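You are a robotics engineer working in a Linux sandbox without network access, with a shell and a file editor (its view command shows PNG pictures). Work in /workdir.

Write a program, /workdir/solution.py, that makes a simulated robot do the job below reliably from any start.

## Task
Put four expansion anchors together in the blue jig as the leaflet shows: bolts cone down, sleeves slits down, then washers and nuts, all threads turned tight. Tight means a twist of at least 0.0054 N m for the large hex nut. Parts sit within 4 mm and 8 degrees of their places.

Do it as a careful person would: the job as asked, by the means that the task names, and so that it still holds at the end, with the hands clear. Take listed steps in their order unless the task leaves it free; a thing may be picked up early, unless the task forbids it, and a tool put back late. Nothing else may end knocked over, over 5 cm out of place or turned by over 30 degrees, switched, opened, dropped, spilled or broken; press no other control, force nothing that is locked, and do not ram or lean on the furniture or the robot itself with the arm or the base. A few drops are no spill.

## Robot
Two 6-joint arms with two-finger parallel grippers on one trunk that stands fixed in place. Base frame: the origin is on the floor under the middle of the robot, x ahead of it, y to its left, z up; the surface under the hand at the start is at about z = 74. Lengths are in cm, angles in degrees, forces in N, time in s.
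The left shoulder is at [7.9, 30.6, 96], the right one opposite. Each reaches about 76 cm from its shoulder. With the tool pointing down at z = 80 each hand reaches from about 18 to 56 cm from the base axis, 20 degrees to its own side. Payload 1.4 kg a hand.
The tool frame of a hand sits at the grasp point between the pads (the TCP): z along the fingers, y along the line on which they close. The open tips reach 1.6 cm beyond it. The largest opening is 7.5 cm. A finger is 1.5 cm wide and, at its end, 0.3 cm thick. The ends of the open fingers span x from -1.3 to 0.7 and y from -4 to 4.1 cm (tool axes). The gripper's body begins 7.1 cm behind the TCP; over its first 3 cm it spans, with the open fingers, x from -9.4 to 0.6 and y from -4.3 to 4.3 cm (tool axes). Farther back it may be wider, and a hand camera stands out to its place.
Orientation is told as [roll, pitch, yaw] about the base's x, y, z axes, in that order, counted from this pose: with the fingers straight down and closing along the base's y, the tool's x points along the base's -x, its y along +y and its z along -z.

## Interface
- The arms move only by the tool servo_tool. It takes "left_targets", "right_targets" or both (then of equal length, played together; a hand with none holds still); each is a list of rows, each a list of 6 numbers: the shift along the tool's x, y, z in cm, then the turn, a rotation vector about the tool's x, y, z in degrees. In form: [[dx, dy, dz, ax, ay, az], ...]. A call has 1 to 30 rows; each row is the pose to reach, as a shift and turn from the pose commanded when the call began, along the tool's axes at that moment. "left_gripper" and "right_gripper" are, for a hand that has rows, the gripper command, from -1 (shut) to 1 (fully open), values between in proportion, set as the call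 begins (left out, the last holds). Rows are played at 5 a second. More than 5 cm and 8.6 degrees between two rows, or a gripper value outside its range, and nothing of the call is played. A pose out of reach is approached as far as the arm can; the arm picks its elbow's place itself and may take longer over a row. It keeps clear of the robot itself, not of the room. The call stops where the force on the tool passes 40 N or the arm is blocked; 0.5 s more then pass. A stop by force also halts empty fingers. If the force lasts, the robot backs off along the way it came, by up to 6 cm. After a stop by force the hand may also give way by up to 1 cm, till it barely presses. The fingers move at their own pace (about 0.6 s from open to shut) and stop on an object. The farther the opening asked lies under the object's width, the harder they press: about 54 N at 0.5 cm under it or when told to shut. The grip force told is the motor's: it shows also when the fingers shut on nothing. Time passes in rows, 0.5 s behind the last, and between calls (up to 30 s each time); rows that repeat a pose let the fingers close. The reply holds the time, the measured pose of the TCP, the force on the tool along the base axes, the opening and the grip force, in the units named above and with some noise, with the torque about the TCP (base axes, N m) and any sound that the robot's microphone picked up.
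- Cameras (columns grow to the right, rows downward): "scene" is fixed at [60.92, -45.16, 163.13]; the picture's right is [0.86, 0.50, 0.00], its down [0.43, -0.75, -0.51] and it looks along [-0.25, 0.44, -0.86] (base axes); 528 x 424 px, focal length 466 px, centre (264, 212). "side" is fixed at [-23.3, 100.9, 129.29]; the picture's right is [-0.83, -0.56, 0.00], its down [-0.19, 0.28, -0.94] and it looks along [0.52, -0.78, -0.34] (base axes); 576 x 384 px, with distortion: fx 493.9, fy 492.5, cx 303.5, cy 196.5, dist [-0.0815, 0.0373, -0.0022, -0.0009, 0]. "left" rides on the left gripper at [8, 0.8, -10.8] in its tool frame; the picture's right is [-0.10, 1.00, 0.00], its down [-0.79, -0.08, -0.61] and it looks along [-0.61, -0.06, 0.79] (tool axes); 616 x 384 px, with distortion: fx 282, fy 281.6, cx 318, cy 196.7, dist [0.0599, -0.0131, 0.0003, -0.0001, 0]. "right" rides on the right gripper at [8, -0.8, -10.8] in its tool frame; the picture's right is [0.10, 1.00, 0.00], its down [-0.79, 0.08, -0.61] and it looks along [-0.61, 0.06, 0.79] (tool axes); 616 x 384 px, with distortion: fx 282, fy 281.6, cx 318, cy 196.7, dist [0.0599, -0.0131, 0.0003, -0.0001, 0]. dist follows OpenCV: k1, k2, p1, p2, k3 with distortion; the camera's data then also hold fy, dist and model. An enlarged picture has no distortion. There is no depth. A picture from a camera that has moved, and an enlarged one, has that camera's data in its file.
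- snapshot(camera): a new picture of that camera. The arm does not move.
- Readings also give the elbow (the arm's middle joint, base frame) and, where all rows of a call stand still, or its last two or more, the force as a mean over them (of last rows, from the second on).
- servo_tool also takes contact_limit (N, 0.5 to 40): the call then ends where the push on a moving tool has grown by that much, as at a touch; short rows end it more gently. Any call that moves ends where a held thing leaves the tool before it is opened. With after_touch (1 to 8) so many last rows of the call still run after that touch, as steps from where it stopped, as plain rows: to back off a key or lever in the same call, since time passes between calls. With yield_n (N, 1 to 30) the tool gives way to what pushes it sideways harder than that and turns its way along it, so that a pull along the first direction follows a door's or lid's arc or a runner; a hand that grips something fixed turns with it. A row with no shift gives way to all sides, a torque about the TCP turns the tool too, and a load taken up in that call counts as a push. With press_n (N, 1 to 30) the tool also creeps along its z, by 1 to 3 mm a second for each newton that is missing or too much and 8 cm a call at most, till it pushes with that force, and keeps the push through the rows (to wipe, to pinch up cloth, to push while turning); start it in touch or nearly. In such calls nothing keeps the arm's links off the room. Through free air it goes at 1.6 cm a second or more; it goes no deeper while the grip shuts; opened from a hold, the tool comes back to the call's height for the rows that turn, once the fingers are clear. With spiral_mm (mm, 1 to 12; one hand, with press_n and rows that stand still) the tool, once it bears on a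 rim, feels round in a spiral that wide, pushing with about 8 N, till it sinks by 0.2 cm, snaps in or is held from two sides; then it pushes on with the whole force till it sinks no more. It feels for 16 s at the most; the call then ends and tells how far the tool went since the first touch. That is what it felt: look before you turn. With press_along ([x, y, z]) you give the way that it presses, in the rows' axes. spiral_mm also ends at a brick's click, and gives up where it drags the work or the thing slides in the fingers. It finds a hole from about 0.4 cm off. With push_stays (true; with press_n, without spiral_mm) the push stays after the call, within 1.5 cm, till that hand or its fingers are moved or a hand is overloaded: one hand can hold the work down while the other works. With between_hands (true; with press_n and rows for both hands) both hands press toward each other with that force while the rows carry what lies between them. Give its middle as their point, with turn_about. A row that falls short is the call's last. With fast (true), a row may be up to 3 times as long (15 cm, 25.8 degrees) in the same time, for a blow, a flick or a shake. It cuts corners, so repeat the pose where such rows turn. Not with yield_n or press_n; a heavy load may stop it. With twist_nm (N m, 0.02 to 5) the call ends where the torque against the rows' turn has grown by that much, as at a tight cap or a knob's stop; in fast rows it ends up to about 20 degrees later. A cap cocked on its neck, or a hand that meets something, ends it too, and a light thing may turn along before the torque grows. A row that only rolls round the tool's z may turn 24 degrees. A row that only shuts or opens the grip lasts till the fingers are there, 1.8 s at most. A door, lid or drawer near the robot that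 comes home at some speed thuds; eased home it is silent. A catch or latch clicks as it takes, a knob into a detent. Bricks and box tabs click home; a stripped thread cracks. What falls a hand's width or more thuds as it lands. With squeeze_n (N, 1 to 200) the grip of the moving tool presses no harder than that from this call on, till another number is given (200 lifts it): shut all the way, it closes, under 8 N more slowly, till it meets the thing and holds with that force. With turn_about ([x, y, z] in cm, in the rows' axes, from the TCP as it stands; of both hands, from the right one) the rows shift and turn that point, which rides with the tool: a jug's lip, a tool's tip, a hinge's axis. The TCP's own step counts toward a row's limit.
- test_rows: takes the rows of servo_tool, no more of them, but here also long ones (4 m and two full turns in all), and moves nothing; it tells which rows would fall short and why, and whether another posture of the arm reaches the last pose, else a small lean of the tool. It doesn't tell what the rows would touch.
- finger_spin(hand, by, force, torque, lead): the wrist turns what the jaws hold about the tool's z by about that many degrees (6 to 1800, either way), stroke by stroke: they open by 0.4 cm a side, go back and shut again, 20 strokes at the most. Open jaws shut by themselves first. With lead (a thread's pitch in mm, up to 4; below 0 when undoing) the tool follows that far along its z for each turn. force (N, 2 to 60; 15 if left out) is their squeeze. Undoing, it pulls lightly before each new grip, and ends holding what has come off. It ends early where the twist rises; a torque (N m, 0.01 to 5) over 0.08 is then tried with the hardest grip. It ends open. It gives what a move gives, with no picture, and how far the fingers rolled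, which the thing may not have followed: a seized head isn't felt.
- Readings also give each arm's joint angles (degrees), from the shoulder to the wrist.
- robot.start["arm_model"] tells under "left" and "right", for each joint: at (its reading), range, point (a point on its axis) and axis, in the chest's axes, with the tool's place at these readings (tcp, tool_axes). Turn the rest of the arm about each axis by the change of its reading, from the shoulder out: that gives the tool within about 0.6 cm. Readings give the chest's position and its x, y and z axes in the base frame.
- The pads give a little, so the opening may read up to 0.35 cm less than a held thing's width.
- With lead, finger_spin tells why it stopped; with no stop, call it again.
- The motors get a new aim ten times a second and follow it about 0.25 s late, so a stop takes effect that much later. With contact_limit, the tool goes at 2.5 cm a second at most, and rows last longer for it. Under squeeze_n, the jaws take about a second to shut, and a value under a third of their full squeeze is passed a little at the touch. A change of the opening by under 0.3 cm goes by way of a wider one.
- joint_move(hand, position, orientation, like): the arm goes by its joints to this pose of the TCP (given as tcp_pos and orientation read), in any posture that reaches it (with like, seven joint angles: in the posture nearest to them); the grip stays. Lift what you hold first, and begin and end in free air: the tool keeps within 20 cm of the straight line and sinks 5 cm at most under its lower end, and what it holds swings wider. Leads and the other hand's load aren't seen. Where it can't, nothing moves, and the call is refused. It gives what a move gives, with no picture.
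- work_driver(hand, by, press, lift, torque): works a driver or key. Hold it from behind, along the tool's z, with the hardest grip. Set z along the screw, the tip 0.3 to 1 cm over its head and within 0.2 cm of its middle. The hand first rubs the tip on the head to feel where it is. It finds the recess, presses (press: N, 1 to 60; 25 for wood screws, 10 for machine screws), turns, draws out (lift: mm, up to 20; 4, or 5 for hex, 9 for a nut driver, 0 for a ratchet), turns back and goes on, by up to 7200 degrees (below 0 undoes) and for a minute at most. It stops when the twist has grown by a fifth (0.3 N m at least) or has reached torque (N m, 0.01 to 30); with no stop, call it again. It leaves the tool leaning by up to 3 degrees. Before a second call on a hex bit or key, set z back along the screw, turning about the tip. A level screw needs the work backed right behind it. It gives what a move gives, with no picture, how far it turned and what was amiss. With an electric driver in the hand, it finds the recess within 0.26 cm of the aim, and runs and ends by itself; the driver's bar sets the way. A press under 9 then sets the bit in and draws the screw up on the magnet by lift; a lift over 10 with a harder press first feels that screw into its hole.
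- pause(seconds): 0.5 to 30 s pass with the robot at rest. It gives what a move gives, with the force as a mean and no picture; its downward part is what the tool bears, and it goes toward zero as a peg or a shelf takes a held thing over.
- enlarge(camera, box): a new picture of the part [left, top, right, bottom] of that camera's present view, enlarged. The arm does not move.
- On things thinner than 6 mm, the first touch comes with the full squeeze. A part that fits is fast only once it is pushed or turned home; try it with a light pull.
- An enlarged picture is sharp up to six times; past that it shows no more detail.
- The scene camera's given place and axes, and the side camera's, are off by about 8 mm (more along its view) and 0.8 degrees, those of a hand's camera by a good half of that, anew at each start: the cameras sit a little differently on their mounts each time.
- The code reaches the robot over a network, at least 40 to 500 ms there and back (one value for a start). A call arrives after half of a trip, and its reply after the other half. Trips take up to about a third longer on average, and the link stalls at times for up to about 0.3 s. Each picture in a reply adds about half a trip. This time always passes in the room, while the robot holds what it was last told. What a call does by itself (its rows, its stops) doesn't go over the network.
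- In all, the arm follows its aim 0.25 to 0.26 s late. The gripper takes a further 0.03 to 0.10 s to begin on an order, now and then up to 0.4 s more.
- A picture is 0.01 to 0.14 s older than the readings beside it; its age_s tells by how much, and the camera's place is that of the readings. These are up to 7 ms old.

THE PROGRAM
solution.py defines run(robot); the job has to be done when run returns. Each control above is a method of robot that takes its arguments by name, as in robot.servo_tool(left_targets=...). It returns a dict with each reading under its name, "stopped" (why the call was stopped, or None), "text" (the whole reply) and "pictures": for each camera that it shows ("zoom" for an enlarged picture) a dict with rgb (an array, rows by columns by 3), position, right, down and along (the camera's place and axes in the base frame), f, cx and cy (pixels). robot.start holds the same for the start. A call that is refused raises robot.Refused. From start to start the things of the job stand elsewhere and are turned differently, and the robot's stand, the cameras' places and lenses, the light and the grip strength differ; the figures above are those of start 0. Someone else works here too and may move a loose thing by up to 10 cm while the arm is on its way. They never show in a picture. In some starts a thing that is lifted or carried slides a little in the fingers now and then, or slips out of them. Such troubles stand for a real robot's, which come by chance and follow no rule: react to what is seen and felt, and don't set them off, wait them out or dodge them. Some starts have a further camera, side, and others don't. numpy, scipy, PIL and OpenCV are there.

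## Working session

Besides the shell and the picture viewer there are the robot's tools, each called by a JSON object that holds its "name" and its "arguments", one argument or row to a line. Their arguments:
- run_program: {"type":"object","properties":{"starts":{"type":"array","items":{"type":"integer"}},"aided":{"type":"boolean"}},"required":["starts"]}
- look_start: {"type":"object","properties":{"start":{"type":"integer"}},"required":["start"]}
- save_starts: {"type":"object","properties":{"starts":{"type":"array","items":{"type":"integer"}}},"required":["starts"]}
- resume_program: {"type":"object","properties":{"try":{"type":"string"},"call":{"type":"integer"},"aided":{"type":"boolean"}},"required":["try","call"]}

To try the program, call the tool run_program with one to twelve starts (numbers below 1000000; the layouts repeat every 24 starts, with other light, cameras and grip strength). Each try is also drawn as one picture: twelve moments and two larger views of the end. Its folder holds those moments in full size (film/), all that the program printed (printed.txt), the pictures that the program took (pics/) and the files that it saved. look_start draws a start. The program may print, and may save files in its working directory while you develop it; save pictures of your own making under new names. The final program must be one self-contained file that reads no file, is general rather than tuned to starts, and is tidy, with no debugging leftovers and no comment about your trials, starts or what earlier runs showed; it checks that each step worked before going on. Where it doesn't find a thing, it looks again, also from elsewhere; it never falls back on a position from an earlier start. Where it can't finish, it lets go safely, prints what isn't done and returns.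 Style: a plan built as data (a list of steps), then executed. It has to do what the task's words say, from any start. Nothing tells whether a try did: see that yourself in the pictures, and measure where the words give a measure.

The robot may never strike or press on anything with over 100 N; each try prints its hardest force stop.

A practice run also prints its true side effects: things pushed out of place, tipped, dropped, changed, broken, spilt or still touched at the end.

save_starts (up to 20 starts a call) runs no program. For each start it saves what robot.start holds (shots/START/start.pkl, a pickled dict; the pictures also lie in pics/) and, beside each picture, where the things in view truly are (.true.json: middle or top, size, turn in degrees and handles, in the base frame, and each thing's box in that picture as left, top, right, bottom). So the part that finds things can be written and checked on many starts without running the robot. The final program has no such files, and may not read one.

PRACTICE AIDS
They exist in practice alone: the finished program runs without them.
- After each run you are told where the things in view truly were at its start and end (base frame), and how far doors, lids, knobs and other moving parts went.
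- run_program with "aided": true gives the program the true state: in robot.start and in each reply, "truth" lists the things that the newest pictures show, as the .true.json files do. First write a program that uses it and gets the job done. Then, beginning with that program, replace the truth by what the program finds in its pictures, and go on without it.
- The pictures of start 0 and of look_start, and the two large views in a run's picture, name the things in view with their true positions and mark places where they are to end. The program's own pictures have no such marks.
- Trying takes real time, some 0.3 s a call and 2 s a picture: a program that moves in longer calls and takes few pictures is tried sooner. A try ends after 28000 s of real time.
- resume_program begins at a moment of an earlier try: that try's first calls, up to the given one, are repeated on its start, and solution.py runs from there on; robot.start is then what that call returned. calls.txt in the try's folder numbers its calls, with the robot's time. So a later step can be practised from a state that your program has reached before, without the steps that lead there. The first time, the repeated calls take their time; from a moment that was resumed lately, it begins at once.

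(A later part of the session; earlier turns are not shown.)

```bash
cd /workdir; cat dev/src/d_*.py dev/src/e_*.py
```

```text
# ---------------------------------------------------------------------- arms

JOINTS = [0, 1, 3, 4, 5, 6]
MOUNTS = {"left": nudge(np.array([-28.42, -31.36, 91.76, 7.984, 0.784, -10.70])),
          "right": nudge(np.array([-30.555, -27.713, 81.09, 7.984, -0.79, -10.737]))}
# Doubt in an arm's model: joint zeros, joint sag, the stand's turn and shift, the camera's turn
# about the finger tips. The left arm sets the frame, so the right one may stand farther off in it.
ARM_DOUBT = {side: np.array([2.5] * 6 + [0.3, 0.3, 0.6] + [0.4, 0.4, 0.1, off, off, 0.3] + [0.25] * 3)
             for side, off in (("left", 0.3), ("right", 2.0))}


def angle_about(axis, a, b):
    a, b = a - axis * (a @ axis), b - axis * (b @ axis)
    return math.degrees(math.atan2(np.cross(a, b) @ axis, a @ b))


class Arm:
    """One arm. All poses are true ones: the readings, corrected by what the camera has shown."""

    def __init__(self, robot, side):
        self.robot, self.side = robot, side
        self.sign = 1 if side == "left" else -1
        model = robot.start["arm_model"][side]
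        chest = np.array(robot.start["chest position"])
        self.at = np.array(model["at"])[JOINTS]
        self.range = np.array(model["range"])[JOINTS]
        self.axes = unit(np.array(model["axis"])[JOINTS])
        self.points = np.array(model["point"])[JOINTS] + chest
        self.home = frame(Rotation.from_matrix(np.array(model["tool_axes"]).T).as_matrix(),
                          model["tcp"] + chest)
        self.wrist = self.points[5] + self.axes[5] * ((self.points[4] - self.points[5]) @ self.axes[5])
        self.errors = np.zeros(len(ARM_DOUBT[side]))
        self.mount = self.seat = MOUNTS[side]
        self.lens = self.wood = None
        self.sightings = []
        self.load = None            # the part in the fingers, with its pose in tool axes
        self.resting = False
        self.take(robot.start)
        self.aim, self.lag = self.told, np.zeros(3)

    # -- readings

    def take(self, reply):
        def get(name):
            return np.array(reply[f"{self.side}_{name}"], float)
        turn = Rotation.from_euler("xyz", get("orientation"), degrees=True).as_matrix()
        self.told = frame(turn @ DOWN, get("tcp_pos"))
        self.joints = get("joint angles")[JOINTS]
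        self.gap = float(get("finger_gap"))
        self.text = reply["text"]

    @property
    def tool(self):
        return self.correction(self.joints) @ self.told

    @property
    def place(self):
        return self.tool[:3, 3]

    @property
    def base(self):
        return self.points[0]

    # -- kinematics

    def chain(self, joints):
        """The joints' axes and points, and the tool's pose."""
        T, axes, points = np.eye(4), [], []
        for axis, point, angle in zip(self.axes, self.points, joints - self.at):
            axes.append(T[:3, :3] @ axis)
            points.append(apply(T, point))
            R = rot(axis * angle)
            T = T @ frame(R, point - R @ point)
        return np.array(axes), np.array(points), T @ self.home

    def correction(self, joints, errors=None, chain=None):
        """What carries the tool from where it is read to where it is."""
        errors = self.errors if errors is None else errors
        axes, points, tool = chain or self.chain(joints)
        weights = ((points[2], 12.0), (points[3], 10.0), (apply(tool, (-4.4, 0, -12)), 12.0))
        offsets = errors[:6].copy()
        for k in range(3):
            load = sum(newton * np.cross(axes[k + 1], at - points[k + 1])[2] for at, newton in weights[k:])
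            offsets[k + 1] -= errors[6 + k] * load / 100
        T = frame(p=points[0]) @ nudge(errors[9:15]) @ frame(p=-points[0])
        for axis, point, angle in zip(axes, points, offsets):
            R = rot(axis * angle)
            T = T @ frame(R, point - R @ point)
        return T

    def solve(self, T):
        """The joint angles of a pose as it is read, or None if it is too far."""
        a, p = self.axes, self.points
        motion = T @ inv(self.home)
        wrist = apply(motion, self.wrist)
        swing = angle_about(a[0], self.wrist - p[0], wrist - p[0])
        back = rot(-a[0] * swing)
        wrist, R = p[0] + back @ (wrist - p[0]), back @ motion[:3, :3]
        side = math.degrees(math.asin(np.clip(R @ a[5] @ a[1], -1, 1)) - math.asin(a[5] @ a[1]))
        side *= np.sign(np.cross(a[4], a[5]) @ a[1])
        pitch = angle_about(a[1], rot(a[4] * side) @ a[5], R @ a[5])
        roll = angle_about(a[5], a[4], rot(-a[4] * side) @ rot(-a[1] * pitch) @ R @ a[4])
        span = wrist - rot(a[1] * pitch) @ (self.wrist - p[3]) - p[1]
        upper, fore = p[2] - p[1], p[3] - p[2]
        bend = (span @ span - upper @ upper - fore @ fore) / (2 * norm(upper) * norm(fore))
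        if abs(bend) > 1:
            return None
        elbow = math.degrees(math.acos(bend)) - angle_about(a[1], upper, fore)
        shoulder = angle_about(a[1], upper + rot(a[1] * elbow) @ fore, span)
        return wrap(self.at + [swing, shoulder, elbow, pitch - shoulder - elbow, side, roll])

    def posture(self, T, rounds=3):
        """The joint readings and the read pose that put the tool at T, or None."""
        joints, told = self.solve(T), T
        for _ in range(rounds):
            if joints is None:
                return None
            told = inv(self.correction(joints)) @ T
            joints = self.solve(told)
        return None if joints is None else (joints, told)

    def ease(self, T):
        """Degrees to spare in the joints at T; below zero where the arm should not go."""
        found = self.posture(T, 1)
        if found is None:
            return -90.0
        joints = found[0]
        spare = min((joints - self.range[:, 0]).min(), (self.range[:, 1] - joints).min(), joints[2] - 30)
        corners = apply(T, [(9, 0, -11), (-9, 0, -9), (-4.4, 0, -17), (-4.4, 7, -9), (-4.4, -7, -9)])
        room = np.maximum(corners[:, 0] - 16, corners[:, 2] - 108).min()
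        return min(spare, 5 * room + 5) if room > 0 else 5 * room

    # -- moving

    def play(self, poses, gap=None, wait=0, **options):
        """Runs through true poses, after some still rows. Tells whether it came to the end without a stop."""
        aims = []
        for T in poses:
            found = self.posture(T)
            aims.append(shifted(found[1] if found else inv(self.correction(self.joints)) @ T, self.lag))
        rows, last, pace = [self.aim] * wait, self.aim, 3 if options.get("fast") else 1
        for aim in aims:
            far, turn = apart(last, aim)
            count = math.ceil(max(far / 4.8, turn / 8.4, 1e-6) / pace)
            rows += [between(last, aim, (k + 1) / count) for k in range(count)]
            last = aim
        self.resting = False
        if gap is not None:
            options.update(self.opening(gap))
        size = math.ceil(len(rows) / math.ceil(len(rows) / 30))
        return all(self.send(rows[first:first + size], **options) for first in range(0, len(rows), size))

    def send(self, rows, **options):
        steps = [np.roll(unnudge(inv(self.aim) @ T), 3).tolist() for T in rows]
        reply = self.robot.servo_tool(**{f"{self.side}_targets": steps}, **options)
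        self.take(reply)
        self.aim = rows[-1]
        if reply["stopped"] or "out of reach" in reply["text"]:
            self.resume()
            return False
        return True

    def resume(self):
        """Takes up from where the arm stands, after a move that it has ended by itself."""
        self.aim, self.lag = self.told, np.zeros(3)

    def line(self, T, step=2.5, rest=1, **options):
        """Moves straight to T, at `step` cm a row."""
        start = self.correction(self.joints) @ shifted(self.aim, -self.lag)
        far, turn = apart(start, T)
        count = math.ceil(max(far / step, turn / 8, 1e-6))
        return self.play([between(start, T, (k + 1) / count) for k in range(count)] + [T] * rest, **options)

    def relax(self):
        """Stops pressing on whatever the hand has come to rest against."""
        self.lag = np.zeros(3)
        self.line(self.tool, 0.5)

    def sweep(self, T):
        """Poses from here to T, evenly in the joints."""
        found = self.posture(T)
        if found is None:
            raise Trouble(f"the {self.side} hand does not reach {np.round(T[:3, 3], 1)}")
        fine = []
        for share in np.linspace(0, 1, 61):
            joints = self.joints + (found[0] - self.joints) * share
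            chain = self.chain(joints)
            fine.append(self.correction(joints, chain=chain) @ chain[2])
        poses = [self.tool]
        for way, after in zip(fine[1:], fine[2:]):
            far, turn = apart(poses[-1], after)
            if far > 3.5 or turn > 8:
                poses.append(way)
        return poses + [T]

    def descend(self, T, heights, point=(0, 0, TIP), **options):
        """Brings a point of the tool down to where it lies at T, by way of some heights over it.

        Each step makes up for part of the last one's miss. None goes back up, since friction
        would then hold the joints on their other side.
        """
        for height in heights:
            self.line(shifted(T, Z * height), 0.7, **options)
            self.correct(shifted(T, Z * height), point)

    def correct(self, T, point):
        """Leads the aim by part of the miss between the tool and T, where it was sent."""
        self.lag = np.clip(self.lag + 0.55 * (apply(T, point) - apply(self.tool, point)), -1.0, 1.0)

    def grip(self, gap, **options):
        """Sets the fingers, with the arm holding still."""
        for _ in range(2):
            if self.send([self.aim] * 4, **self.opening(gap), **options):
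                return

    def opening(self, gap):
        return {f"{self.side}_gripper": float(np.clip(2 * gap / FULL_GAP - 1, -1, 1))}

    # -- looking

    def look(self, points=None, margin=0.0):
        """A picture from the hand: all of it, or enlarged to some points with a margin in cm."""
        if points is None:
            view = View(self.robot.snapshot(camera=self.side)["pictures"][self.side])
            self.lens = view.focal, view.centre, view.size
        else:
            focal, centre, size = self.lens
            local = apply(inv(self.tool @ self.mount), np.atleast_2d(points))
            pixels = local[:, :2] / np.maximum(local[:, 2:], 1) * focal + centre
            half = np.ptp(pixels, axis=0) / 2 + margin * focal / max(local[:, 2].mean(), 1)
            half = size * np.clip((half / size).max(), 1 / 12, 1 / 2)
            middle = np.clip((pixels.min(0) + pixels.max(0)) / 2, half, size - half)
            box = np.round(np.r_[middle - half, middle + half]).astype(int).tolist()
            view = View(self.robot.enlarge(camera=self.side, box=box)["pictures"]["zoom"])
        view.joints = self.joints
        self.locate(view)
        for hull in gripper_hulls(self.gap):
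            view.hide(apply(view.tool, hull), 0.15 if points is None else 0.06)
        return view

    def locate(self, view):
        """Gives a picture the true poses of its camera and of the tool."""
        view.read = view.told @ inv(MOUNTS[self.side])
        view.tool = self.correction(view.joints) @ view.read
        view.pose = view.tool @ self.mount

    def find_fingers(self):
        """Measures how the camera sits on the hand, from the fingers' outline."""
        wide = self.look()
        views = [wide, self.look(apply(self.tool, (0, 0, 0.3)), 3.25)]
        for view in views:
            view.pose, view.hidden[:] = MOUNTS[self.side], 0
        shape = finger_shape(self.gap)
        start = search(wide, shape, [np.eye(4)], 0.12, 1.6 * X, 1.6 * Y, 1.6 * Z)[1]
        for some in (views[:1], views):
            fit = Fit(some, shape, np.eye(4), [0.2, 0.2, 0.2, 0.4, 0.4, 0.4], start=start)
            start = fit.pose
        self.seat = self.mount = inv(fit.pose) @ MOUNTS[self.side]
        return fit.score

    def note(self, view, thing, fit):
        """Keeps a sighting of a thing for the calibration."""
        jitter = np.diag(np.array([0.08, 0.08, 0.12, 0.05, 0.05, 0.03]) ** 2)
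        weigh = np.linalg.inv(np.linalg.cholesky(fit.covariance + jitter))
        self.sightings.append((view.joints, view.read, thing, inv(view.pose) @ fit.pose, weigh))

    def calibrate(self, fixed):
        """Fits the arm's model to its sightings, and the level poses of all things sighted but one.

        Returns those poses and each sighting's miss.
        """
        things = list(dict.fromkeys(sighting[2] for sighting in self.sightings))
        chains = [self.chain(sighting[0]) for sighting in self.sightings]
        spread, count, tips = ARM_DOUBT[self.side], len(self.errors), frame(p=(0, 0, TIP))

        def unpack(x):
            errors = x[:count] * spread
            poses = {thing: thing.pose @ flat(*w * (3, 3, 10) * (thing is not fixed), 0)
                     for thing, w in zip(things, x[count:].reshape(-1, 3))}
            return errors, tips @ frame(rot(errors[15:])) @ inv(tips) @ self.seat, poses

        def misses(x):
            errors, mount, poses = unpack(x)
            return np.concatenate([x] + [
                weigh @ unnudge(inv(self.correction(joints, errors, chain) @ read @ mount @ seen) @ poses[thing])
                for chain, (joints, read, thing, seen, weigh) in zip(chains, self.sightings)])

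        start = np.r_[self.errors / spread, np.zeros(3 * len(things))]
        result = least_squares(misses, start, loss="soft_l1", f_scale=2.0, ftol=1e-4)
        self.errors, self.mount, poses = unpack(result.x)
        return poses, abs(result.fun[len(start):]).reshape(-1, 6).max(1)


# ------------------------------------------------------------------- finding

def doubt(T, about, turns, shifts):
    """The doubt in a pose for a Fit, from turns about a point and from shifts, in the room's axes."""
    R, lever = T[:3, :3].T, T[:3, 3] - about
    return np.array([np.r_[R @ turn, R @ np.cross(np.radians(turn), lever)] for turn in turns]
                    + [np.r_[0, 0, 0, R @ shift] for shift in shifts]).T


def camera_doubt(view, T, turn, shift):
    """The doubt in the camera's pose, as a doubt in the pose T of a thing that it sees."""
    return doubt(T, view.eye, turn * np.eye(3), shift * np.eye(3))


def dark_holes(view):
    """Pixels of dark round spots in the jig's deep blue."""
    red, green, blue = np.moveaxis(view.image, -1, 0)
    body = (blue > 1.35 * red) & (blue > 1.2 * green) & (blue > 25)
    around = cv2.morphologyEx(blue, cv2.MORPH_CLOSE, np.ones((35, 35), np.uint8))
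    labels, _ = ndi.label((blue < 0.55 * around) & (view.hidden == 0))
    spots = []
    for index, box in enumerate(ndi.find_objects(labels), 1):
        box = tuple(slice(max(s.start - 7, 0), s.stop + 7) for s in box)
        spot = labels[box] == index
        if not 20 < spot.sum() < 1200:
            continue
        rim = ndi.binary_dilation(spot, iterations=6) & ~ndi.binary_dilation(spot, iterations=2)
        if body[box][rim].mean() > 0.8:
            row, column = ndi.center_of_mass(spot)
            spots.append((column + box[1].start, row + box[0].start))
    return np.array(spots).reshape(-1, 2)


def spot_jig(view):
    """The empty jig, from a row of four holes anywhere in the picture, or None."""
    pixels = dark_holes(view)
    spots = view.on_level(pixels, JIG_TOP - 0.15)
    best = None
    for i, j in itertools.combinations(range(len(spots)), 2):
        if not 16.5 < norm(spots[j] - spots[i]) < 23.5:
            continue
        thirds = [spots[i] + (spots[j] - spots[i]) * k / 3 for k in (1, 2)]
        inner = [int(np.argmin(np.linalg.norm(spots - p, axis=1))) for p in thirds]
        if max(norm(spots[k] - p) for k, p in zip(inner, thirds)) > 1.0:
            continue
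        guess = frame(rot(Z * bearing(spots[j] - spots[i])), (spots[i] + spots[j]) / 2 + 0.15 * Z)
        root = np.hstack([camera_doubt(view, guess, 3.0, 0.6), np.diag([0, 0, 9, 3, 3, 0])[:, 2:5]])
        holes, seen = [(x, 0, -0.15) for x in HOLES], pixels[[i, *inner, j]]
        w = least_squares(lambda w: np.r_[w, 2 * (view.project(apply(guess @ nudge(root @ w), holes))
                                                  - seen).ravel()], np.zeros(9)).x
        fit = Fit(view, jig_shape(), guess @ nudge(root @ w), [3, 2, 2, 0.5, 0.5, 0.5])
        if fit.score > 0.55 and (best is None or fit.score > best.score):
            best = fit
    return best

def refit(view, shape, T, reach, turn, slack):
    """Finds a level thing again within `reach` cm and `turn` degrees of T.

    `slack` is the doubt in the camera's turn and shift.
    """
    yaws = np.linspace(-turn, turn, 2 * math.ceil(turn / 3) + 1)
    start = search(view, shape, [T @ frame(rot(Z * yaw)) for yaw in yaws], max(0.12, reach / 16),
                   reach * X, reach * Y)[1]
    root = np.hstack([camera_doubt(view, start, *slack), np.diag([0, 0, 2, 0.5, 0.5, 0])[:, 2:5]])
    return Fit(view, shape, start, root, (7, 5, 4, 3, 2, 2) if reach > 2 else (4, 3, 2, 2))


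def table_cells(step):
    xs, ys = np.meshgrid(np.arange(8, 84, step), np.arange(-56, 80, step), indexing="ij")
    return np.stack([xs, ys, np.full(xs.shape, TABLE + 0.3)], -1)


def steepness(view, cells):
    """How squarely a picture looks down on each cell; zero where it does not show it."""
    local = apply(inv(view.pose), cells)
    return view.shows(view.project(cells)) * (local[..., 2] > 5) * (view.eye[2] - TABLE) ** 2 / (local ** 2).sum(-1)


def table_tint(views):
    """The tint of the bare table in these pictures."""
    cells = table_cells(1.0)
    tints = np.vstack([view.sample(view.project(cells), view.tint())[steepness(view, cells) > 0.4]
                       for view in views])
    return np.median(tints[tints[:, 0] < np.percentile(tints[:, 0], 10) + 0.25], 0)


class TableMap:
    """The table from above: for each cell, how surely it is bare, blue or white."""

    STEP = 0.5

    def __init__(self, views):
        self.cells, wood = table_cells(self.STEP), table_tint(views)
        votes, weights = 0, 0
        for view in views:
            pixels, weight = view.project(self.cells), steepness(view, self.cells)
            blue, green = np.moveaxis(view.sample(pixels, view.tint()) - wood, -1, 0)
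            bright = view.sample(pixels).min(-1) > 80
            votes = votes + weight * np.array([(abs(blue) < 0.22) & (abs(green) < 0.1), blue > 0.85,
                                               (blue > 0.22) & (blue < 0.8) & bright])
            weights = weights + weight
        self.seen = weights > 0.1
        self.bare, self.blue, self.white = (votes / (weights + 0.01)).astype(np.float32)

    def best(self, patches, allowed, turn):
        """The level pose at which some patches, each (map, x0, x1, y0, y1), cover their maps best."""
        xs, ys = np.meshgrid(*[np.arange(-50, 51) * self.STEP] * 2, indexing="ij")
        found = []
        for yaw in np.arange(-turn, turn + 0.1, 2.0):
            x, y, _ = np.moveaxis(np.dstack([xs, ys, xs * 0]) @ rot(Z * yaw), -1, 0)
            score = 0
            for values, x0, x1, y0, y1 in patches:
                kernel = ((x > x0) & (x < x1) & (y > y0) & (y < y1)).astype(np.float32)
                score = score + cv2.filter2D(values, -1, kernel / kernel.sum(), borderType=cv2.BORDER_CONSTANT)
            score = score * allowed / len(patches)
            at = np.unravel_index(score.argmax(), score.shape)
            found.append((score[at], *self.cells[at][:2], yaw))
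        score, x, y, yaw = max(found)
        return flat(x, y, yaw) if score > 0.55 else None

    def tray(self, name, allowed):
        a, b = TRAY_HALF[name]
        inside = [(self.blue, x, x + a, y, y + b) for x in (-a, 0) for y in (-b, 0)]
        around = [(self.bare, -a - 2, -a, -b, b), (self.bare, a, a + 2, -b, b),
                  (self.bare, -a, a, -b - 2, -b), (self.bare, -a, a, b, b + 2)]
        return self.best(inside + around, allowed, 30)

    def leaflet(self):
        """The middle of the leaflet's front foot."""
        half = LEAFLET_HALF
        patches = [(self.white, 0, 2, -half, 0), (self.white, 0, 2, 0, half), (self.white, 0, 8, -half, half),
                   (self.bare, -2, 0, -half, half)]
        return self.best(patches, self.cells[..., 0] > 30, 20)

    def front(self):
        """The x of the table's near edge."""
        return self.cells[np.argmax((self.bare > 0.5).sum(1) * self.STEP > 15), 0, 0]


def metal_map(view, wood):
    """How much of the picture about each pixel is a patch of bright steel, or the black inside of a tube."""
    blue, light = view.tint()[..., 0] - wood[0], view.image.mean(-1)
    around = cv2.medianBlur(np.clip(blue * 100 + 50, 0, 255).astype(np.uint8), 51) / 100 - 0.5
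    steel = (blue > 0.2) & (blue < 0.9) & (abs(blue - around) > 0.12) & (light > 0.6 * cv2.blur(light, (31, 31)))
    bore = light < 0.3 * cv2.morphologyEx(light, cv2.MORPH_CLOSE, np.ones((35, 35), np.uint8))
    patches = [cv2.morphologyEx((mask & (view.hidden == 0)).astype(np.float32), cv2.MORPH_OPEN, np.ones((size, size)))
               for mask, size in ((steel, 2), (bore, 7))]
    return cv2.GaussianBlur(np.maximum(*patches), (0, 0), 2.5)


def scan(view, wood, kind, poses, cells, count):
    """Poses at which a wide picture may show a part, the likeliest first.

    The part is sought in some poses about the origin, carried to each of some cells.
    """
    if not poses:
        return []
    metal = metal_map(view, wood)
    maps = view.edge_maps(1.3) * np.clip(0.45 + 3 * metal, 0, 1) + 0.1 * metal
    maps[:, view.hidden > 0] = UNSEEN
    near, scores = cv2.dilate(metal, np.ones((9, 9))), np.zeros((len(poses), *cells.shape[:2]))
    for score, T in zip(scores, poses):
        top = apply(T, Z * kind.length)[2]
        shape = above(kind.shapes[0], top - 1.5) if top > 3 else kind.shapes[0]
        usable = (steepness(view, cells + Z * top) > 0.3) & (view.sample(view.project(cells + Z * top), near) > 0.1)
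        for i, j in itertools.product(*(range(0, size, 32) for size in usable.shape)):
            tile = np.s_[i:i + 32, j:j + 32]
            places = cells[tile][usable[tile]]
            if len(places):
                score[tile][usable[tile]] = match(view, maps, shape, shifted(T, places[0]), places - places[0], True)
    best, found = scores.max(0), []
    while len(found) < count and best.max() > (0.21 if kind.length > 3 else 0.3):
        i, j = np.unravel_index(best.argmax(), best.shape)
        found.append((best[i, j], shifted(poses[scores[:, i, j].argmax()], cells[i, j])))
        best[np.linalg.norm(cells - cells[i, j], axis=-1) < 1.9 + kind.length / 6] = 0
    return found


def slits_at_origin(view, T):
    """Whether a sleeve's slits, which show as thin dark lines, are at the end taken as its origin."""
    eye = apply(inv(T), view.eye)
    around = np.array([level(bearing(eye) + angle) for angle in np.arange(-62, 63, 2)]) * KINDS["sleeve"].radius
    marks = []
    for heights in (np.linspace(0.3, 2.1, 19), np.linspace(4.5, 6.3, 19)):
        strip = view.sample(view.project(apply(T, around + heights[:, None, None] * Z))).mean((0, 2))
        marks.append(np.log(strip + 5))
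    lines = [(ndi.grey_closing(a - b, 11) - (a - b)).max() for a, b in (marks, marks[::-1])]
    return lines[0] > lines[1]


def tip_depth(view, nut):
    """How far the bolt's end lies under the top of the nut, from its rim in the nut's bore."""
    maps, depths = view.edge_maps(1.5), np.arange(-0.3, 0.9, 0.02)
    T = shifted(nut, Z * NUT_HEIGHT)
    scores = match(view, maps, lambda eye: ring(0.45, 0, 40), T, -depths[:, None] * Z)
    return float(depths[scores.argmax()])


def presence(view, shapes, T):
    """The score of the best of some shapes, each laid on the picture very near a pose."""
    return max(Fit(view, shape, search(view, shape, [T], 0.035, 0.18 * X, 0.18 * Y)[1],
                   [0.3, 0.3, 0, 0.07, 0.07, 0.05]).score for shape in shapes)


def washer_under(view, nut):
    """Whether a washer shows all round the foot of a nut."""
    view = view.without([apply(nut, [1.1 * level(turn) + Z * z for turn in range(0, 360, 60) for z in (0, 1)])], 0.02)
    return presence(view, KINDS["washer"].shapes, flat(*nut[:2, 3], 0, nut[2, 3] - 0.36)) > 0.4
```

```bash
cd /workdir; cat dev/src/f_*.py dev/src/g_*.py
```

```text
# ----------------------------------------------------------------- the bench

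@dataclass(eq=False)
class Thing:
    kind: str
    pose: np.ndarray

    @property
    def place(self):
        return self.pose[:3, 3]


@dataclass(eq=False)
class Part(Thing):
    stowed: bool = False    # whether it lies where its tray is made to hold it
    tried: tuple = ()       # tool poses at which the fingers failed to take it

    @property
    def middle(self):
        return apply(self.pose, Z * KINDS[self.kind].length / 2)

    @property
    def lying(self):
        return abs(self.pose[2, 2]) < 0.55

    @property
    def tilted(self):
        return self.pose[2, 2] < 0.99

    @property
    def hull(self):
        return apply(self.pose, drum(KINDS[self.kind].radius, 0, KINDS[self.kind].length))


def lying_pose(kind, middle, yaw):
    """The pose of a part on its side, with the end that goes up pointing along `yaw`."""
    return frame(rot(Z * yaw) @ rot(Y * 90) @ rot(Z * 30), middle) @ frame(p=-Z * KINDS[kind].length / 2)


def rolled_pose(kind, spot, yaw):
    """The pose of a part that lies on its side on a spot."""
    height, dip = (0.68, 1.6) if kind == "bolt" else (KINDS[kind].width / 2, 0.0)
    middle = np.add(spot, Z * height)
    return turned(lying_pose(kind, middle, yaw), middle, level(yaw + 90) * dip)


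def rest_poses(kind):
    """The ways in which a part may stand on a level surface, and those in which it may lie there."""
    standing = {"bolt": (), "nut": (0, 30)}.get(kind, (0,))
    lying = {"washer": (), "nut": range(0, 180, 20)}.get(kind, range(0, 180, 10))
    return [flat(0, 0, yaw, 0) for yaw in standing], [rolled_pose(kind, (0, 0, 0), yaw) for yaw in lying]


def propped_poses(part, floor, eye):
    """Poses in which a part leans on something, all on one line of sight."""
    kind, middle, axis = KINDS[part.kind], part.middle, part.pose[:3, 2]
    if part.lying:
        poses = [turned(lying_pose(part.kind, middle, bearing(axis) + yaw), middle, level(bearing(axis) + 90) * dip)
                 for yaw in range(-12, 13, 3) for dip in (-24, -16, -8, 8, 16, 24)]
    else:
        poses = [turned(flat(*middle[:2], yaw, middle[2] - kind.length / 2), middle, level(way) * tilt)
                 for yaw in ((0, 20, 40) if part.kind == "nut" else (0,))
                 for way in range(0, 360, 30) for tilt in (14, 28, 42)]
    sight = (eye - middle) / (eye - middle)[2]
    return [shifted(T, sight * (floor - Part(part.kind, T).hull[:, 2].min())) for T in poses]


def tray_load(tray):
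    """The parts that a tray is made to hold, each in its cradle, on its peg or on the rail."""
    steps = np.arange(4) - 1.5
    if tray.kind == "bolt tray":
        return [Part("bolt", tray.pose @ lying_pose("bolt", (4.4 * k, 0, 2.05), -90), True) for k in steps]
    return [Part(kind, tray.pose @ frame(p=(x, 4.6 * k, z)), True) for k in steps
            for kind, x, z in (("sleeve", 6.0, TRAY_FLOOR), ("washer", 0.0, 1.25))]


def tray_blocks(name):
    """A tray's rims and fittings, each as x, y, half sizes and height."""
    (a, b), steps = TRAY_HALF[name], np.arange(4) - 1.5
    blocks = [block for s in (-1, 1) for block in ((s * (a - 0.2), 0, 0.2, b, TRAY_RIM),
                                                   (0, s * (b - 0.2), a, 0.2, TRAY_RIM))]
    if name == "bolt tray":
        return blocks + [(4.4 * k, y, 1.0, 0.4, 2.0) for k in steps for y in (-2.9, 1.7)]
    return blocks + [(0, 0, 0.5, 8.8, 1.25)] + [(6.0, 4.6 * k, 0.6, 0.6, 2.0) for k in steps]


@functools.lru_cache(None)
def hand_balls(gap):
    """Balls that outline the hand, each as x, y, z and radius, in tool axes."""
    balls = [(8.3, 0, -11.5, 2.8), (-4.4, 0, -13, 4.5), (-4.4, 0, -18, 5.0)]
    for z in (TIP, 1.2, 0.8, 0.3, -0.4, -1.2, -2.5, -4.0, -5.5):
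        thick = np.interp(-z, (-TIP, 1.06, 7.1), (0.3, 0.78, 3.35))
        balls += [(x, side * (gap / 2 + out), z, 0) for x in np.linspace(-0.75 - 0.84 * (TIP - z), 0.48, 5)
                  for side in (-1, 1) for out in (0, thick)]
    balls += [(x, y * wide, z, 0) for x in np.linspace(-9.4, 0.7, 5) for y in np.linspace(-1, 1, 5)
              for z, wide in ((-7.1, 4.3), (-10.0, 6.0))]
    return np.array(balls)


def beside(points, blocks):
    """Level distance from each point to each block; below zero inside."""
    dx, dy = points[..., None, 0] - blocks[:, 0], points[..., None, 1] - blocks[:, 1]
    a = abs(dx * blocks[:, 2] + dy * blocks[:, 3]) - blocks[:, 4]
    b = abs(dy * blocks[:, 2] - dx * blocks[:, 3]) - blocks[:, 5]
    return np.hypot(np.maximum(a, 0), np.maximum(b, 0)) + np.minimum(np.maximum(a, b), 0)


def room(T, balls, blocks):
    """The least distance between some balls, carried at T, and the blocks."""
    points = apply(T, balls[:, :3])
    side, over = beside(points, blocks), points[:, 2:] - blocks[:, 6]
    distance = np.hypot(np.maximum(side, 0), np.maximum(over, 0)) + np.minimum(np.maximum(side, over), 0)
    return (distance - balls[:, 3:]).min()


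def rise(T, balls, blocks, margin):
    """How far some balls, carried at T, must go up to pass over the blocks."""
    points, radii = apply(T, balls[:, :3]), balls[:, 3:] + margin
    return max(0.0, ((blocks[:, 6] + radii - points[:, 2:]) * (beside(points, blocks) < radii)).max())


def block(T, x, y, a, b, height):
    """An upright box on the table: its middle, the direction of its x, its half sizes, its top."""
    return (*apply(T, (x, y, 0))[:2], T[0, 0], T[1, 0], a, b, TABLE + height)


class Bench:
    """What is known of the things on the table."""

    def __init__(self):
        self.jig = self.leaflet = self.front = None
        self.trays, self.loose = [], []
        self.fitted = [[] for _ in HOLES]

    def hole(self, index, height=0.0):
        return apply(self.jig.pose, (HOLES[index], 0, height))

    def parts(self, kind):
        return [part for part in self.loose if part.kind == kind]

    def tray_at(self, point, margin=0.0):
        for tray in self.trays:
            if (abs(apply(inv(tray.pose), point)[:2]) < np.add(TRAY_HALF[tray.kind], margin)).all():
                return tray
        return None

    def floor(self, points):
        """The height of the surface that a part rests on at some points."""
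        heights = TABLE
        for thing, half, top in ([(tray, TRAY_HALF[tray.kind], TABLE + TRAY_FLOOR) for tray in self.trays]
                                 + [(self.jig, (JIG_LENGTH / 2, JIG_WIDTH / 2), JIG_TOP)]):
            heights = np.where((abs(apply(inv(thing.pose), points)[..., :2]) < half).all(-1), top, heights)
        return heights[()]

    def move(self, thing, T):
        """Gives the jig or a tray a new level pose; what lies on a tray goes along."""
        T = flat(*T[:2, 3], yaw_of(T), thing.place[2])
        for part in self.loose:
            if self.tray_at(part.middle) is thing:
                part.pose = T @ inv(thing.pose) @ part.pose
        thing.pose = T

    def shape(self, thing):
        if thing.kind == "jig":
            return jig_shape([k for k, parts in enumerate(self.fitted) if not parts])
        return tray_shape(thing.kind)

    def anchor_hulls(self):
        return [self.hole(k) + drum(max(KINDS[kind].radius for kind in parts), 0, BOLT_TIP)
                for k, parts in enumerate(self.fitted) if parts]

    def jig_hull(self):
        return apply(self.jig.pose, box_corners(JIG_LENGTH / 2, JIG_WIDTH / 2, -JIG_HEIGHT, 0))

    def leaflet_hull(self):
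        return apply(self.leaflet, [(x, s * LEAFLET_HALF, z) for s in (-1, 1) for x, z in ((0, 0), (9, 28), (18, 0))])

    def anchor_blocks(self, but=None):
        radii = {k: max(KINDS[kind].radius for kind in parts) for k, parts in enumerate(self.fitted) if parts}
        return [block(self.jig.pose, HOLES[k], 0, radius, radius, JIG_HEIGHT + BOLT_TIP + 0.1)
                for k, radius in radii.items() if k != but]

    def blocks(self, but=None, floors=True):
        """Everything as upright boxes, but for one thing or the anchor in one hole."""
        everywhere = np.eye(4)
        if self.leaflet is None:
            return np.array([block(everywhere, 0, 0, 200, 200, 10), block(everywhere, 155, 0, 100, 200, 30)])
        blocks = [block(self.leaflet, 9, 0, 9 - 0.3 * z, LEAFLET_HALF, z + 4) for z in range(0, 28, 4)]
        if floors:
            blocks.append(block(everywhere, 0, 0, 200, 200, -0.5))
            blocks += [block(tray.pose, 0, 0, *TRAY_HALF[tray.kind], TRAY_FLOOR - 0.5) for tray in self.trays]
        blocks += [block(tray.pose, *row) for tray in self.trays for row in tray_blocks(tray.kind)]
        if but is not self.jig:
            top = JIG_HEIGHT - 0.5 * (isinstance(but, Part) and self.floor(but.middle) == JIG_TOP)
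            blocks += [block(self.jig.pose, 0, 0, JIG_LENGTH / 2, JIG_WIDTH / 2, top)] + self.anchor_blocks(but)
        for part in self.loose:
            if part is not but:
                T = flat(*part.middle[:2], bearing(part.pose[:3, 2 if part.lying else 0]))
                blocks.append(block(T, 0, 0, *apply(inv(T), part.hull).max(0)))
        return np.array(blocks)


# ------------------------------------------------------------------ planning

PAD = np.array([(0.48, 0, -6.0), (0.48, 0, TIP), (-0.75, 0, TIP), (-7.1, 0, -6.0)])
FIRST_TURN = 120                # degrees by which the thread is started


def viewpoint(at, heading, lean, distance):
    """The tool pose from which a place shows in the free part of the hand's picture."""
    R = attitude(heading, lean)
    return frame(R, at - R @ (distance * rot(-Y * 22) @ Z + (8, 0, -10.7)))


@functools.lru_cache(None)
def pad_point(lean, under):
    """The middle of a leaning pad at a height over its lowest corner, in tool axes."""
    R = attitude(0, lean)
    corners = PAD @ R.T
    low = corners[:, 2].argmin()
    height = corners[low, 2] + under
    middle = np.mean([np.interp(height, edge[:, 2], edge[:, 0]) for edge in (corners[low::-1], corners[low:])])
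    return R.T @ (middle, 0, height)


def grasp_choices(part, floor):
    """How a part may be taken. Each choice comes with its cost: headings, leans, rolls about the
    heading, then holds (the height on the part's axis, and how far the tips go under it)."""
    if part.lying:
        along = {"bolt": 4.8, "sleeve": 4.6}.get(part.kind, KINDS[part.kind].length / 2)
        clear = apply(part.pose, Z * along)[2] - floor
        down = bearing(-part.pose[:3, 2])
        return ({down: 0, down + 180: 0.5}, {40: 0, 30: 0.3, 50: 0.3, 15: 0.8},
                {0: 0, 12: 0.3, -12: 0.3, 24: 0.8, -24: 0.8},
                {(along, round(min(1.15, clear - 0.15), 1)): 0, (along, round(min(0.7, clear - 0.35), 1)): 0.4})
    headings = {heading: 0 for heading in range(0, 360, 15)}
    if part.tilted and part.kind != "sleeve":
        uphill, clear = bearing(-part.pose[:3, 2]), part.middle[2] - floor
        return ({uphill + turn + off: turn / 400 + abs(off) / 40 for turn in (0, 180) for off in (-15, 0, 15)},
                {0: 0, 15: 0, 30: 0.2, 45: 0.6}, {0: 0},
                {(KINDS[part.kind].length / 2, round(np.clip(clear - 0.2, 0.2, 0.5), 1)): 0})
    if part.kind == "nut":
        return ({yaw_of(part.pose) + NUT_HOLD + 60 * k + off: abs(off) / 25 for k in range(6) for off in (-16, 0, 16)},
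                {0: 0, 10: 0.1, 20: 0.3, 32: 0.6, 45: 1.0, -12: 0.4}, {0: 0},
                {(0.65, 0.45): 0, (0.8, 0.35): 0.5, (0.9, 0.2): 1.6})
    if part.kind == "washer":
        hold = (0.12, 0.45) if part.place[2] - floor > 0.5 else (0.2, 0.2)
        return headings, {0: 0, 12: 0.1, 24: 0.3, 36: 0.6, 48: 1.0}, {0: 0}, {hold: 0}
    return (headings, {20: 0, 10: 0.2, 30: 0.2, 0: 0.5, 42: 0.6}, {0: 0},
            {(KINDS[part.kind].length - 1.0, 1.0): 0})


@dataclass
class Grasp:
    cost: float
    arm: Arm
    pose: np.ndarray
    gap: float
    clear: float        # from this far above it, the fingers are over the part


def grasps(bench, arms, part):
    """The grasps of a part that the arms can make, the best first."""
    kind = KINDS[part.kind]
    headings, leans, rolls, holds = grasp_choices(part, bench.floor(part.middle))
    blocks = bench.blocks(but=part)
    blocks = blocks[beside(part.middle, blocks) < 24]
    variants = sorted((cost + 1.5 * abs(offset) + 0.3 * (spare < 1), hold, offset, kind.width + spare)
                      for hold, cost in holds.items() for offset in (0, 0.25, -0.25, 0.45, -0.45)
                      for spare in (1.6, 0.8))
    found = []
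    for heading, lean, roll in itertools.product(headings, leans, rolls):
        R = rot(level(heading) * roll) @ attitude(heading, lean)

        def pose(hold, offset):
            return frame(R, apply(part.pose, Z * hold[0]) + offset * level(heading) - R @ pad_point(lean, hold[1]))

        T = pose(*variants[0][1:3])
        clear = part.hull[:, 2].max() - apply(T, PAD)[:, 2].min()
        eases = {arm: arm.ease(shifted(T, Z * (clear + 4))) for arm in arms}
        eases = {arm: min(ease, arm.ease(T)) for arm, ease in eases.items() if ease > 0}
        best = (np.inf,)
        for cost, hold, offset, gap in variants if eases else []:
            if cost < best[0]:
                T = pose(hold, offset)
                space = min(room(T, hand_balls(width), blocks) for width in (gap, kind.width))
                best = min(best, (cost + 5 * max(0.0, 0.4 - space) + 15 * max(0.0, 0.1 - space), hold, offset, gap))
        for arm, ease in eases.items():
            T = pose(*best[1:3])
            cost = (best[0] + headings[heading] + leans[lean] + rolls[roll] + 0.06 * max(0, 14 - ease)
                    + 0.7 * sum(apart(other, T)[1] < 15 for other in part.tried)
                    + 0.3 * (apart(arm.tool, T)[1] > 8) + 0.002 * abs(wrap(heading - bearing(part.middle - arm.base))))
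            if ease > 0 and best[0] < 9:
                found.append(Grasp(cost, arm, T, best[3], clear))
    return sorted(found, key=lambda grasp: grasp.cost)


def spanner(at, heading):
    """The tool pose that holds a nut from above, with the finger tips on either side of a point on its axis."""
    R = attitude(heading)
    return frame(R, at - R @ (-0.25, 0, TIP))


def arc(at, start, end, step):
    """Such poses from one heading to another, at most `step` degrees apart."""
    return [spanner(at, heading) for heading in np.linspace(start, end, math.ceil(abs(end - start) / step - 0.01) + 1)]


def levelling_lean(held):
    """The hand's lean at which a part, held at that pose, stands upright."""
    return math.degrees(math.atan2(-held[0, 2], -held[2, 2]))


def mouth_height(kind):
    """The height over the jig at which a part first meets what it goes into or onto."""
    return 0.0 if kind == "bolt" else BOLT_TIP


def placing(bench, arm, kind, held, hole):
    """The best tool pose that stands a held part at the mouth of its place, or None.

    From there the hand must be able to take it down to its seat and to give a nut its first turn.
    """
    if KINDS[kind].length < 3 and not -20 < levelling_lean(held) < (27 if kind == "washer" else 50):
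        return None
    blocks, balls = bench.blocks(but=hole), hand_balls(KINDS[kind].width + 1.6)
    mouth, poses, scores = bench.hole(hole, mouth_height(kind)), [], []
    for yaw in range(0, 360, 15):
        T = flat(*mouth[:2], yaw, mouth[2]) @ inv(held)
        deep = shifted(T, Z * (KINDS[kind].seat - mouth_height(kind)))
        space = room(deep, balls, blocks)
        ease = min(arm.ease(deep), arm.ease(shifted(T, Z * KINDS[kind].hover))) if space > 0.3 else -90
        poses.append(T)
        scores.append(min(ease, 30) + 4 * min(space, 2.5) if ease > 1 else -90)
    scores = np.min([np.roll(scores, k) for k in range(FIRST_TURN // 15 + 1 if kind == "nut" else 1)], 0)
    return poses[scores.argmax()] if scores.max() > 0 else None


def jig_routes(bench, arm, goals):
    """Ways to slide the jig to one of some goals, the best first, each with the parts in its way.

    A goal is a cost, x, y and the turn from where the jig stands; a way is rows of x, y and yaw.
    """
    start = np.array([*bench.jig.place[:2], yaw_of(bench.jig.pose)])
    areas = [(tray.pose, 0, *TRAY_HALF[tray.kind]) for tray in bench.trays] + [(bench.leaflet, 9, 9, LEAFLET_HALF)]
    blocks = np.array([block(T, x, 0, a, b, 1) for T, x, a, b in areas])
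    corners = np.vstack([apply(T, box_corners(a, b, 0, 0)[::2] + x * X) for T, x, a, b in areas])
    parts = [part for part in bench.loose if not bench.tray_at(part.middle)]
    spots = np.vstack([corners] + [part.middle for part in parts])
    sizes = np.array([KINDS[part.kind].length / 2 * part.lying + KINDS[part.kind].radius for part in parts])
    rim = [(x, y) for x in np.linspace(-1, 1, 3) * JIG_LENGTH / 2 for y in (-JIG_WIDTH / 2, JIG_WIDTH / 2)]

    def spaces(states):
        """The room between the jig and the fixed things, and between it and each loose part."""
        rows = states.reshape(-1, 3)
        c, s = np.cos(np.radians(rows[:, 2])), np.sin(np.radians(rows[:, 2]))
        points = np.array([(rows[:, 0] + x * c - y * s, rows[:, 1] + x * s + y * c) for x, y in rim]).transpose(2, 0, 1)
        near = beside(spots, np.c_[rows[:, :2], c, s, np.tile((JIG_LENGTH / 2, JIG_WIDTH / 2), (len(rows), 1))]).T
        fixed = np.min([beside(points, blocks).min((1, 2)), near[:, :len(corners)].min(1),
                        points[..., 0].min(1) - max(bench.front - 5, 12), rows[:, 0] - bench.front - 4], 0)
        return fixed.reshape(states.shape[:-1]), (near[:, len(corners):] - sizes).reshape(*states.shape[:-1], -1)

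    def costs(ways):
        fixed, loose = spaces(ways)
        hit = loose.min(1) < np.minimum(1.3, loose_now - 0.2)
        roll = ways[..., 2] - np.degrees(np.arctan2(ways[..., 1] - arm.base[1], ways[..., 0] - arm.base[0]))
        roll = np.minimum(*(abs(wrap(roll + heading)).max(1) for heading in (0, 180)))
        return (20 * np.maximum(min(1.2, fixed_now) - fixed.min(1), 0) + 0.5 * (np.maximum(3 - fixed, 0) ** 2).mean(1)
                + np.where(hit, 1.2, 0.5 * np.maximum(np.minimum(2.5, loose_now) - loose.min(1), 0)).sum(1)
                + np.maximum(roll - 106, 0)), hit

    fixed_now, loose_now = spaces(start)
    ends = np.array([(x, y, start[2] + turn) for _, x, y, turn in goals])
    prices = np.array([goal[0] for goal in goals])
    order = np.argsort(prices + costs(ends[:, None])[0])
    bends = np.array(list(itertools.product((0.3, 0.7), range(-12, 13, 3), range(-12, 13, 3), np.linspace(0, 1, 5))))
    found, shares = [], np.linspace(0, 1, 15)[:, None]
    for side in (-1, 1):
        for k in [k for k in order if side * goals[k][3] >= 0][:4]:
            vias = start + np.c_[bends[:, :1] * (ends[k] - start)[:2] + bends[:, 1:3], bends[:, 3] * goals[k][3]]
            ways = np.concatenate([start + (vias[:, None] - start) * shares,
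                                   vias[:, None] + (ends[k] - vias[:, None]) * shares[1:]], 1)
            cost, hit = costs(ways)
            cost += prices[k] + 0.03 * np.linalg.norm(np.diff(ways, axis=1) * (1, 1, 0.3), axis=2).sum(1)
            found += [(cost[i], ways[i], list(itertools.compress(parts, hit[i]))) for i in np.argsort(cost)[:60:6]]
    return [(way, parts) for cost, way, parts in sorted(found, key=lambda route: route[0]) if cost < 30]


def jig_grip(bench, arm, way):
    """A hold on the jig, in its own axes, with which the arm can follow a way; or None."""
    blocks, anchors, balls = bench.blocks(but=bench.jig), bench.anchor_blocks(), hand_balls(FULL_GAP)
    ends = [flat(*way[k], JIG_TOP) for k in (0, -1)]
    for along, lean in sorted(itertools.product((0, 3, -3, 6, -6), (0, 10, 22)), key=lambda c: abs(c[0]) + c[1] / 4):
        for heading, depth in itertools.product((0, 180), (2.2, 1.7, 1.3)):
            R = attitude(heading, lean)
            grip = frame(R, (along, 0, -0.4 * depth) - R @ pad_point(lean, 0.6 * depth))
            if (min(room(T @ grip, balls, blocks) for T in ends) > 0.2
                    and (not anchors or room(ends[0] @ grip, balls, np.array(anchors)) > 0.6)
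                    and all(arm.ease(shifted(T @ grip, Z * 8)) > 0 for T in ends)
                    and all(arm.ease(flat(*state, JIG_TOP) @ grip) > 4 for state in way[::4])):
                return grip
    return None
```

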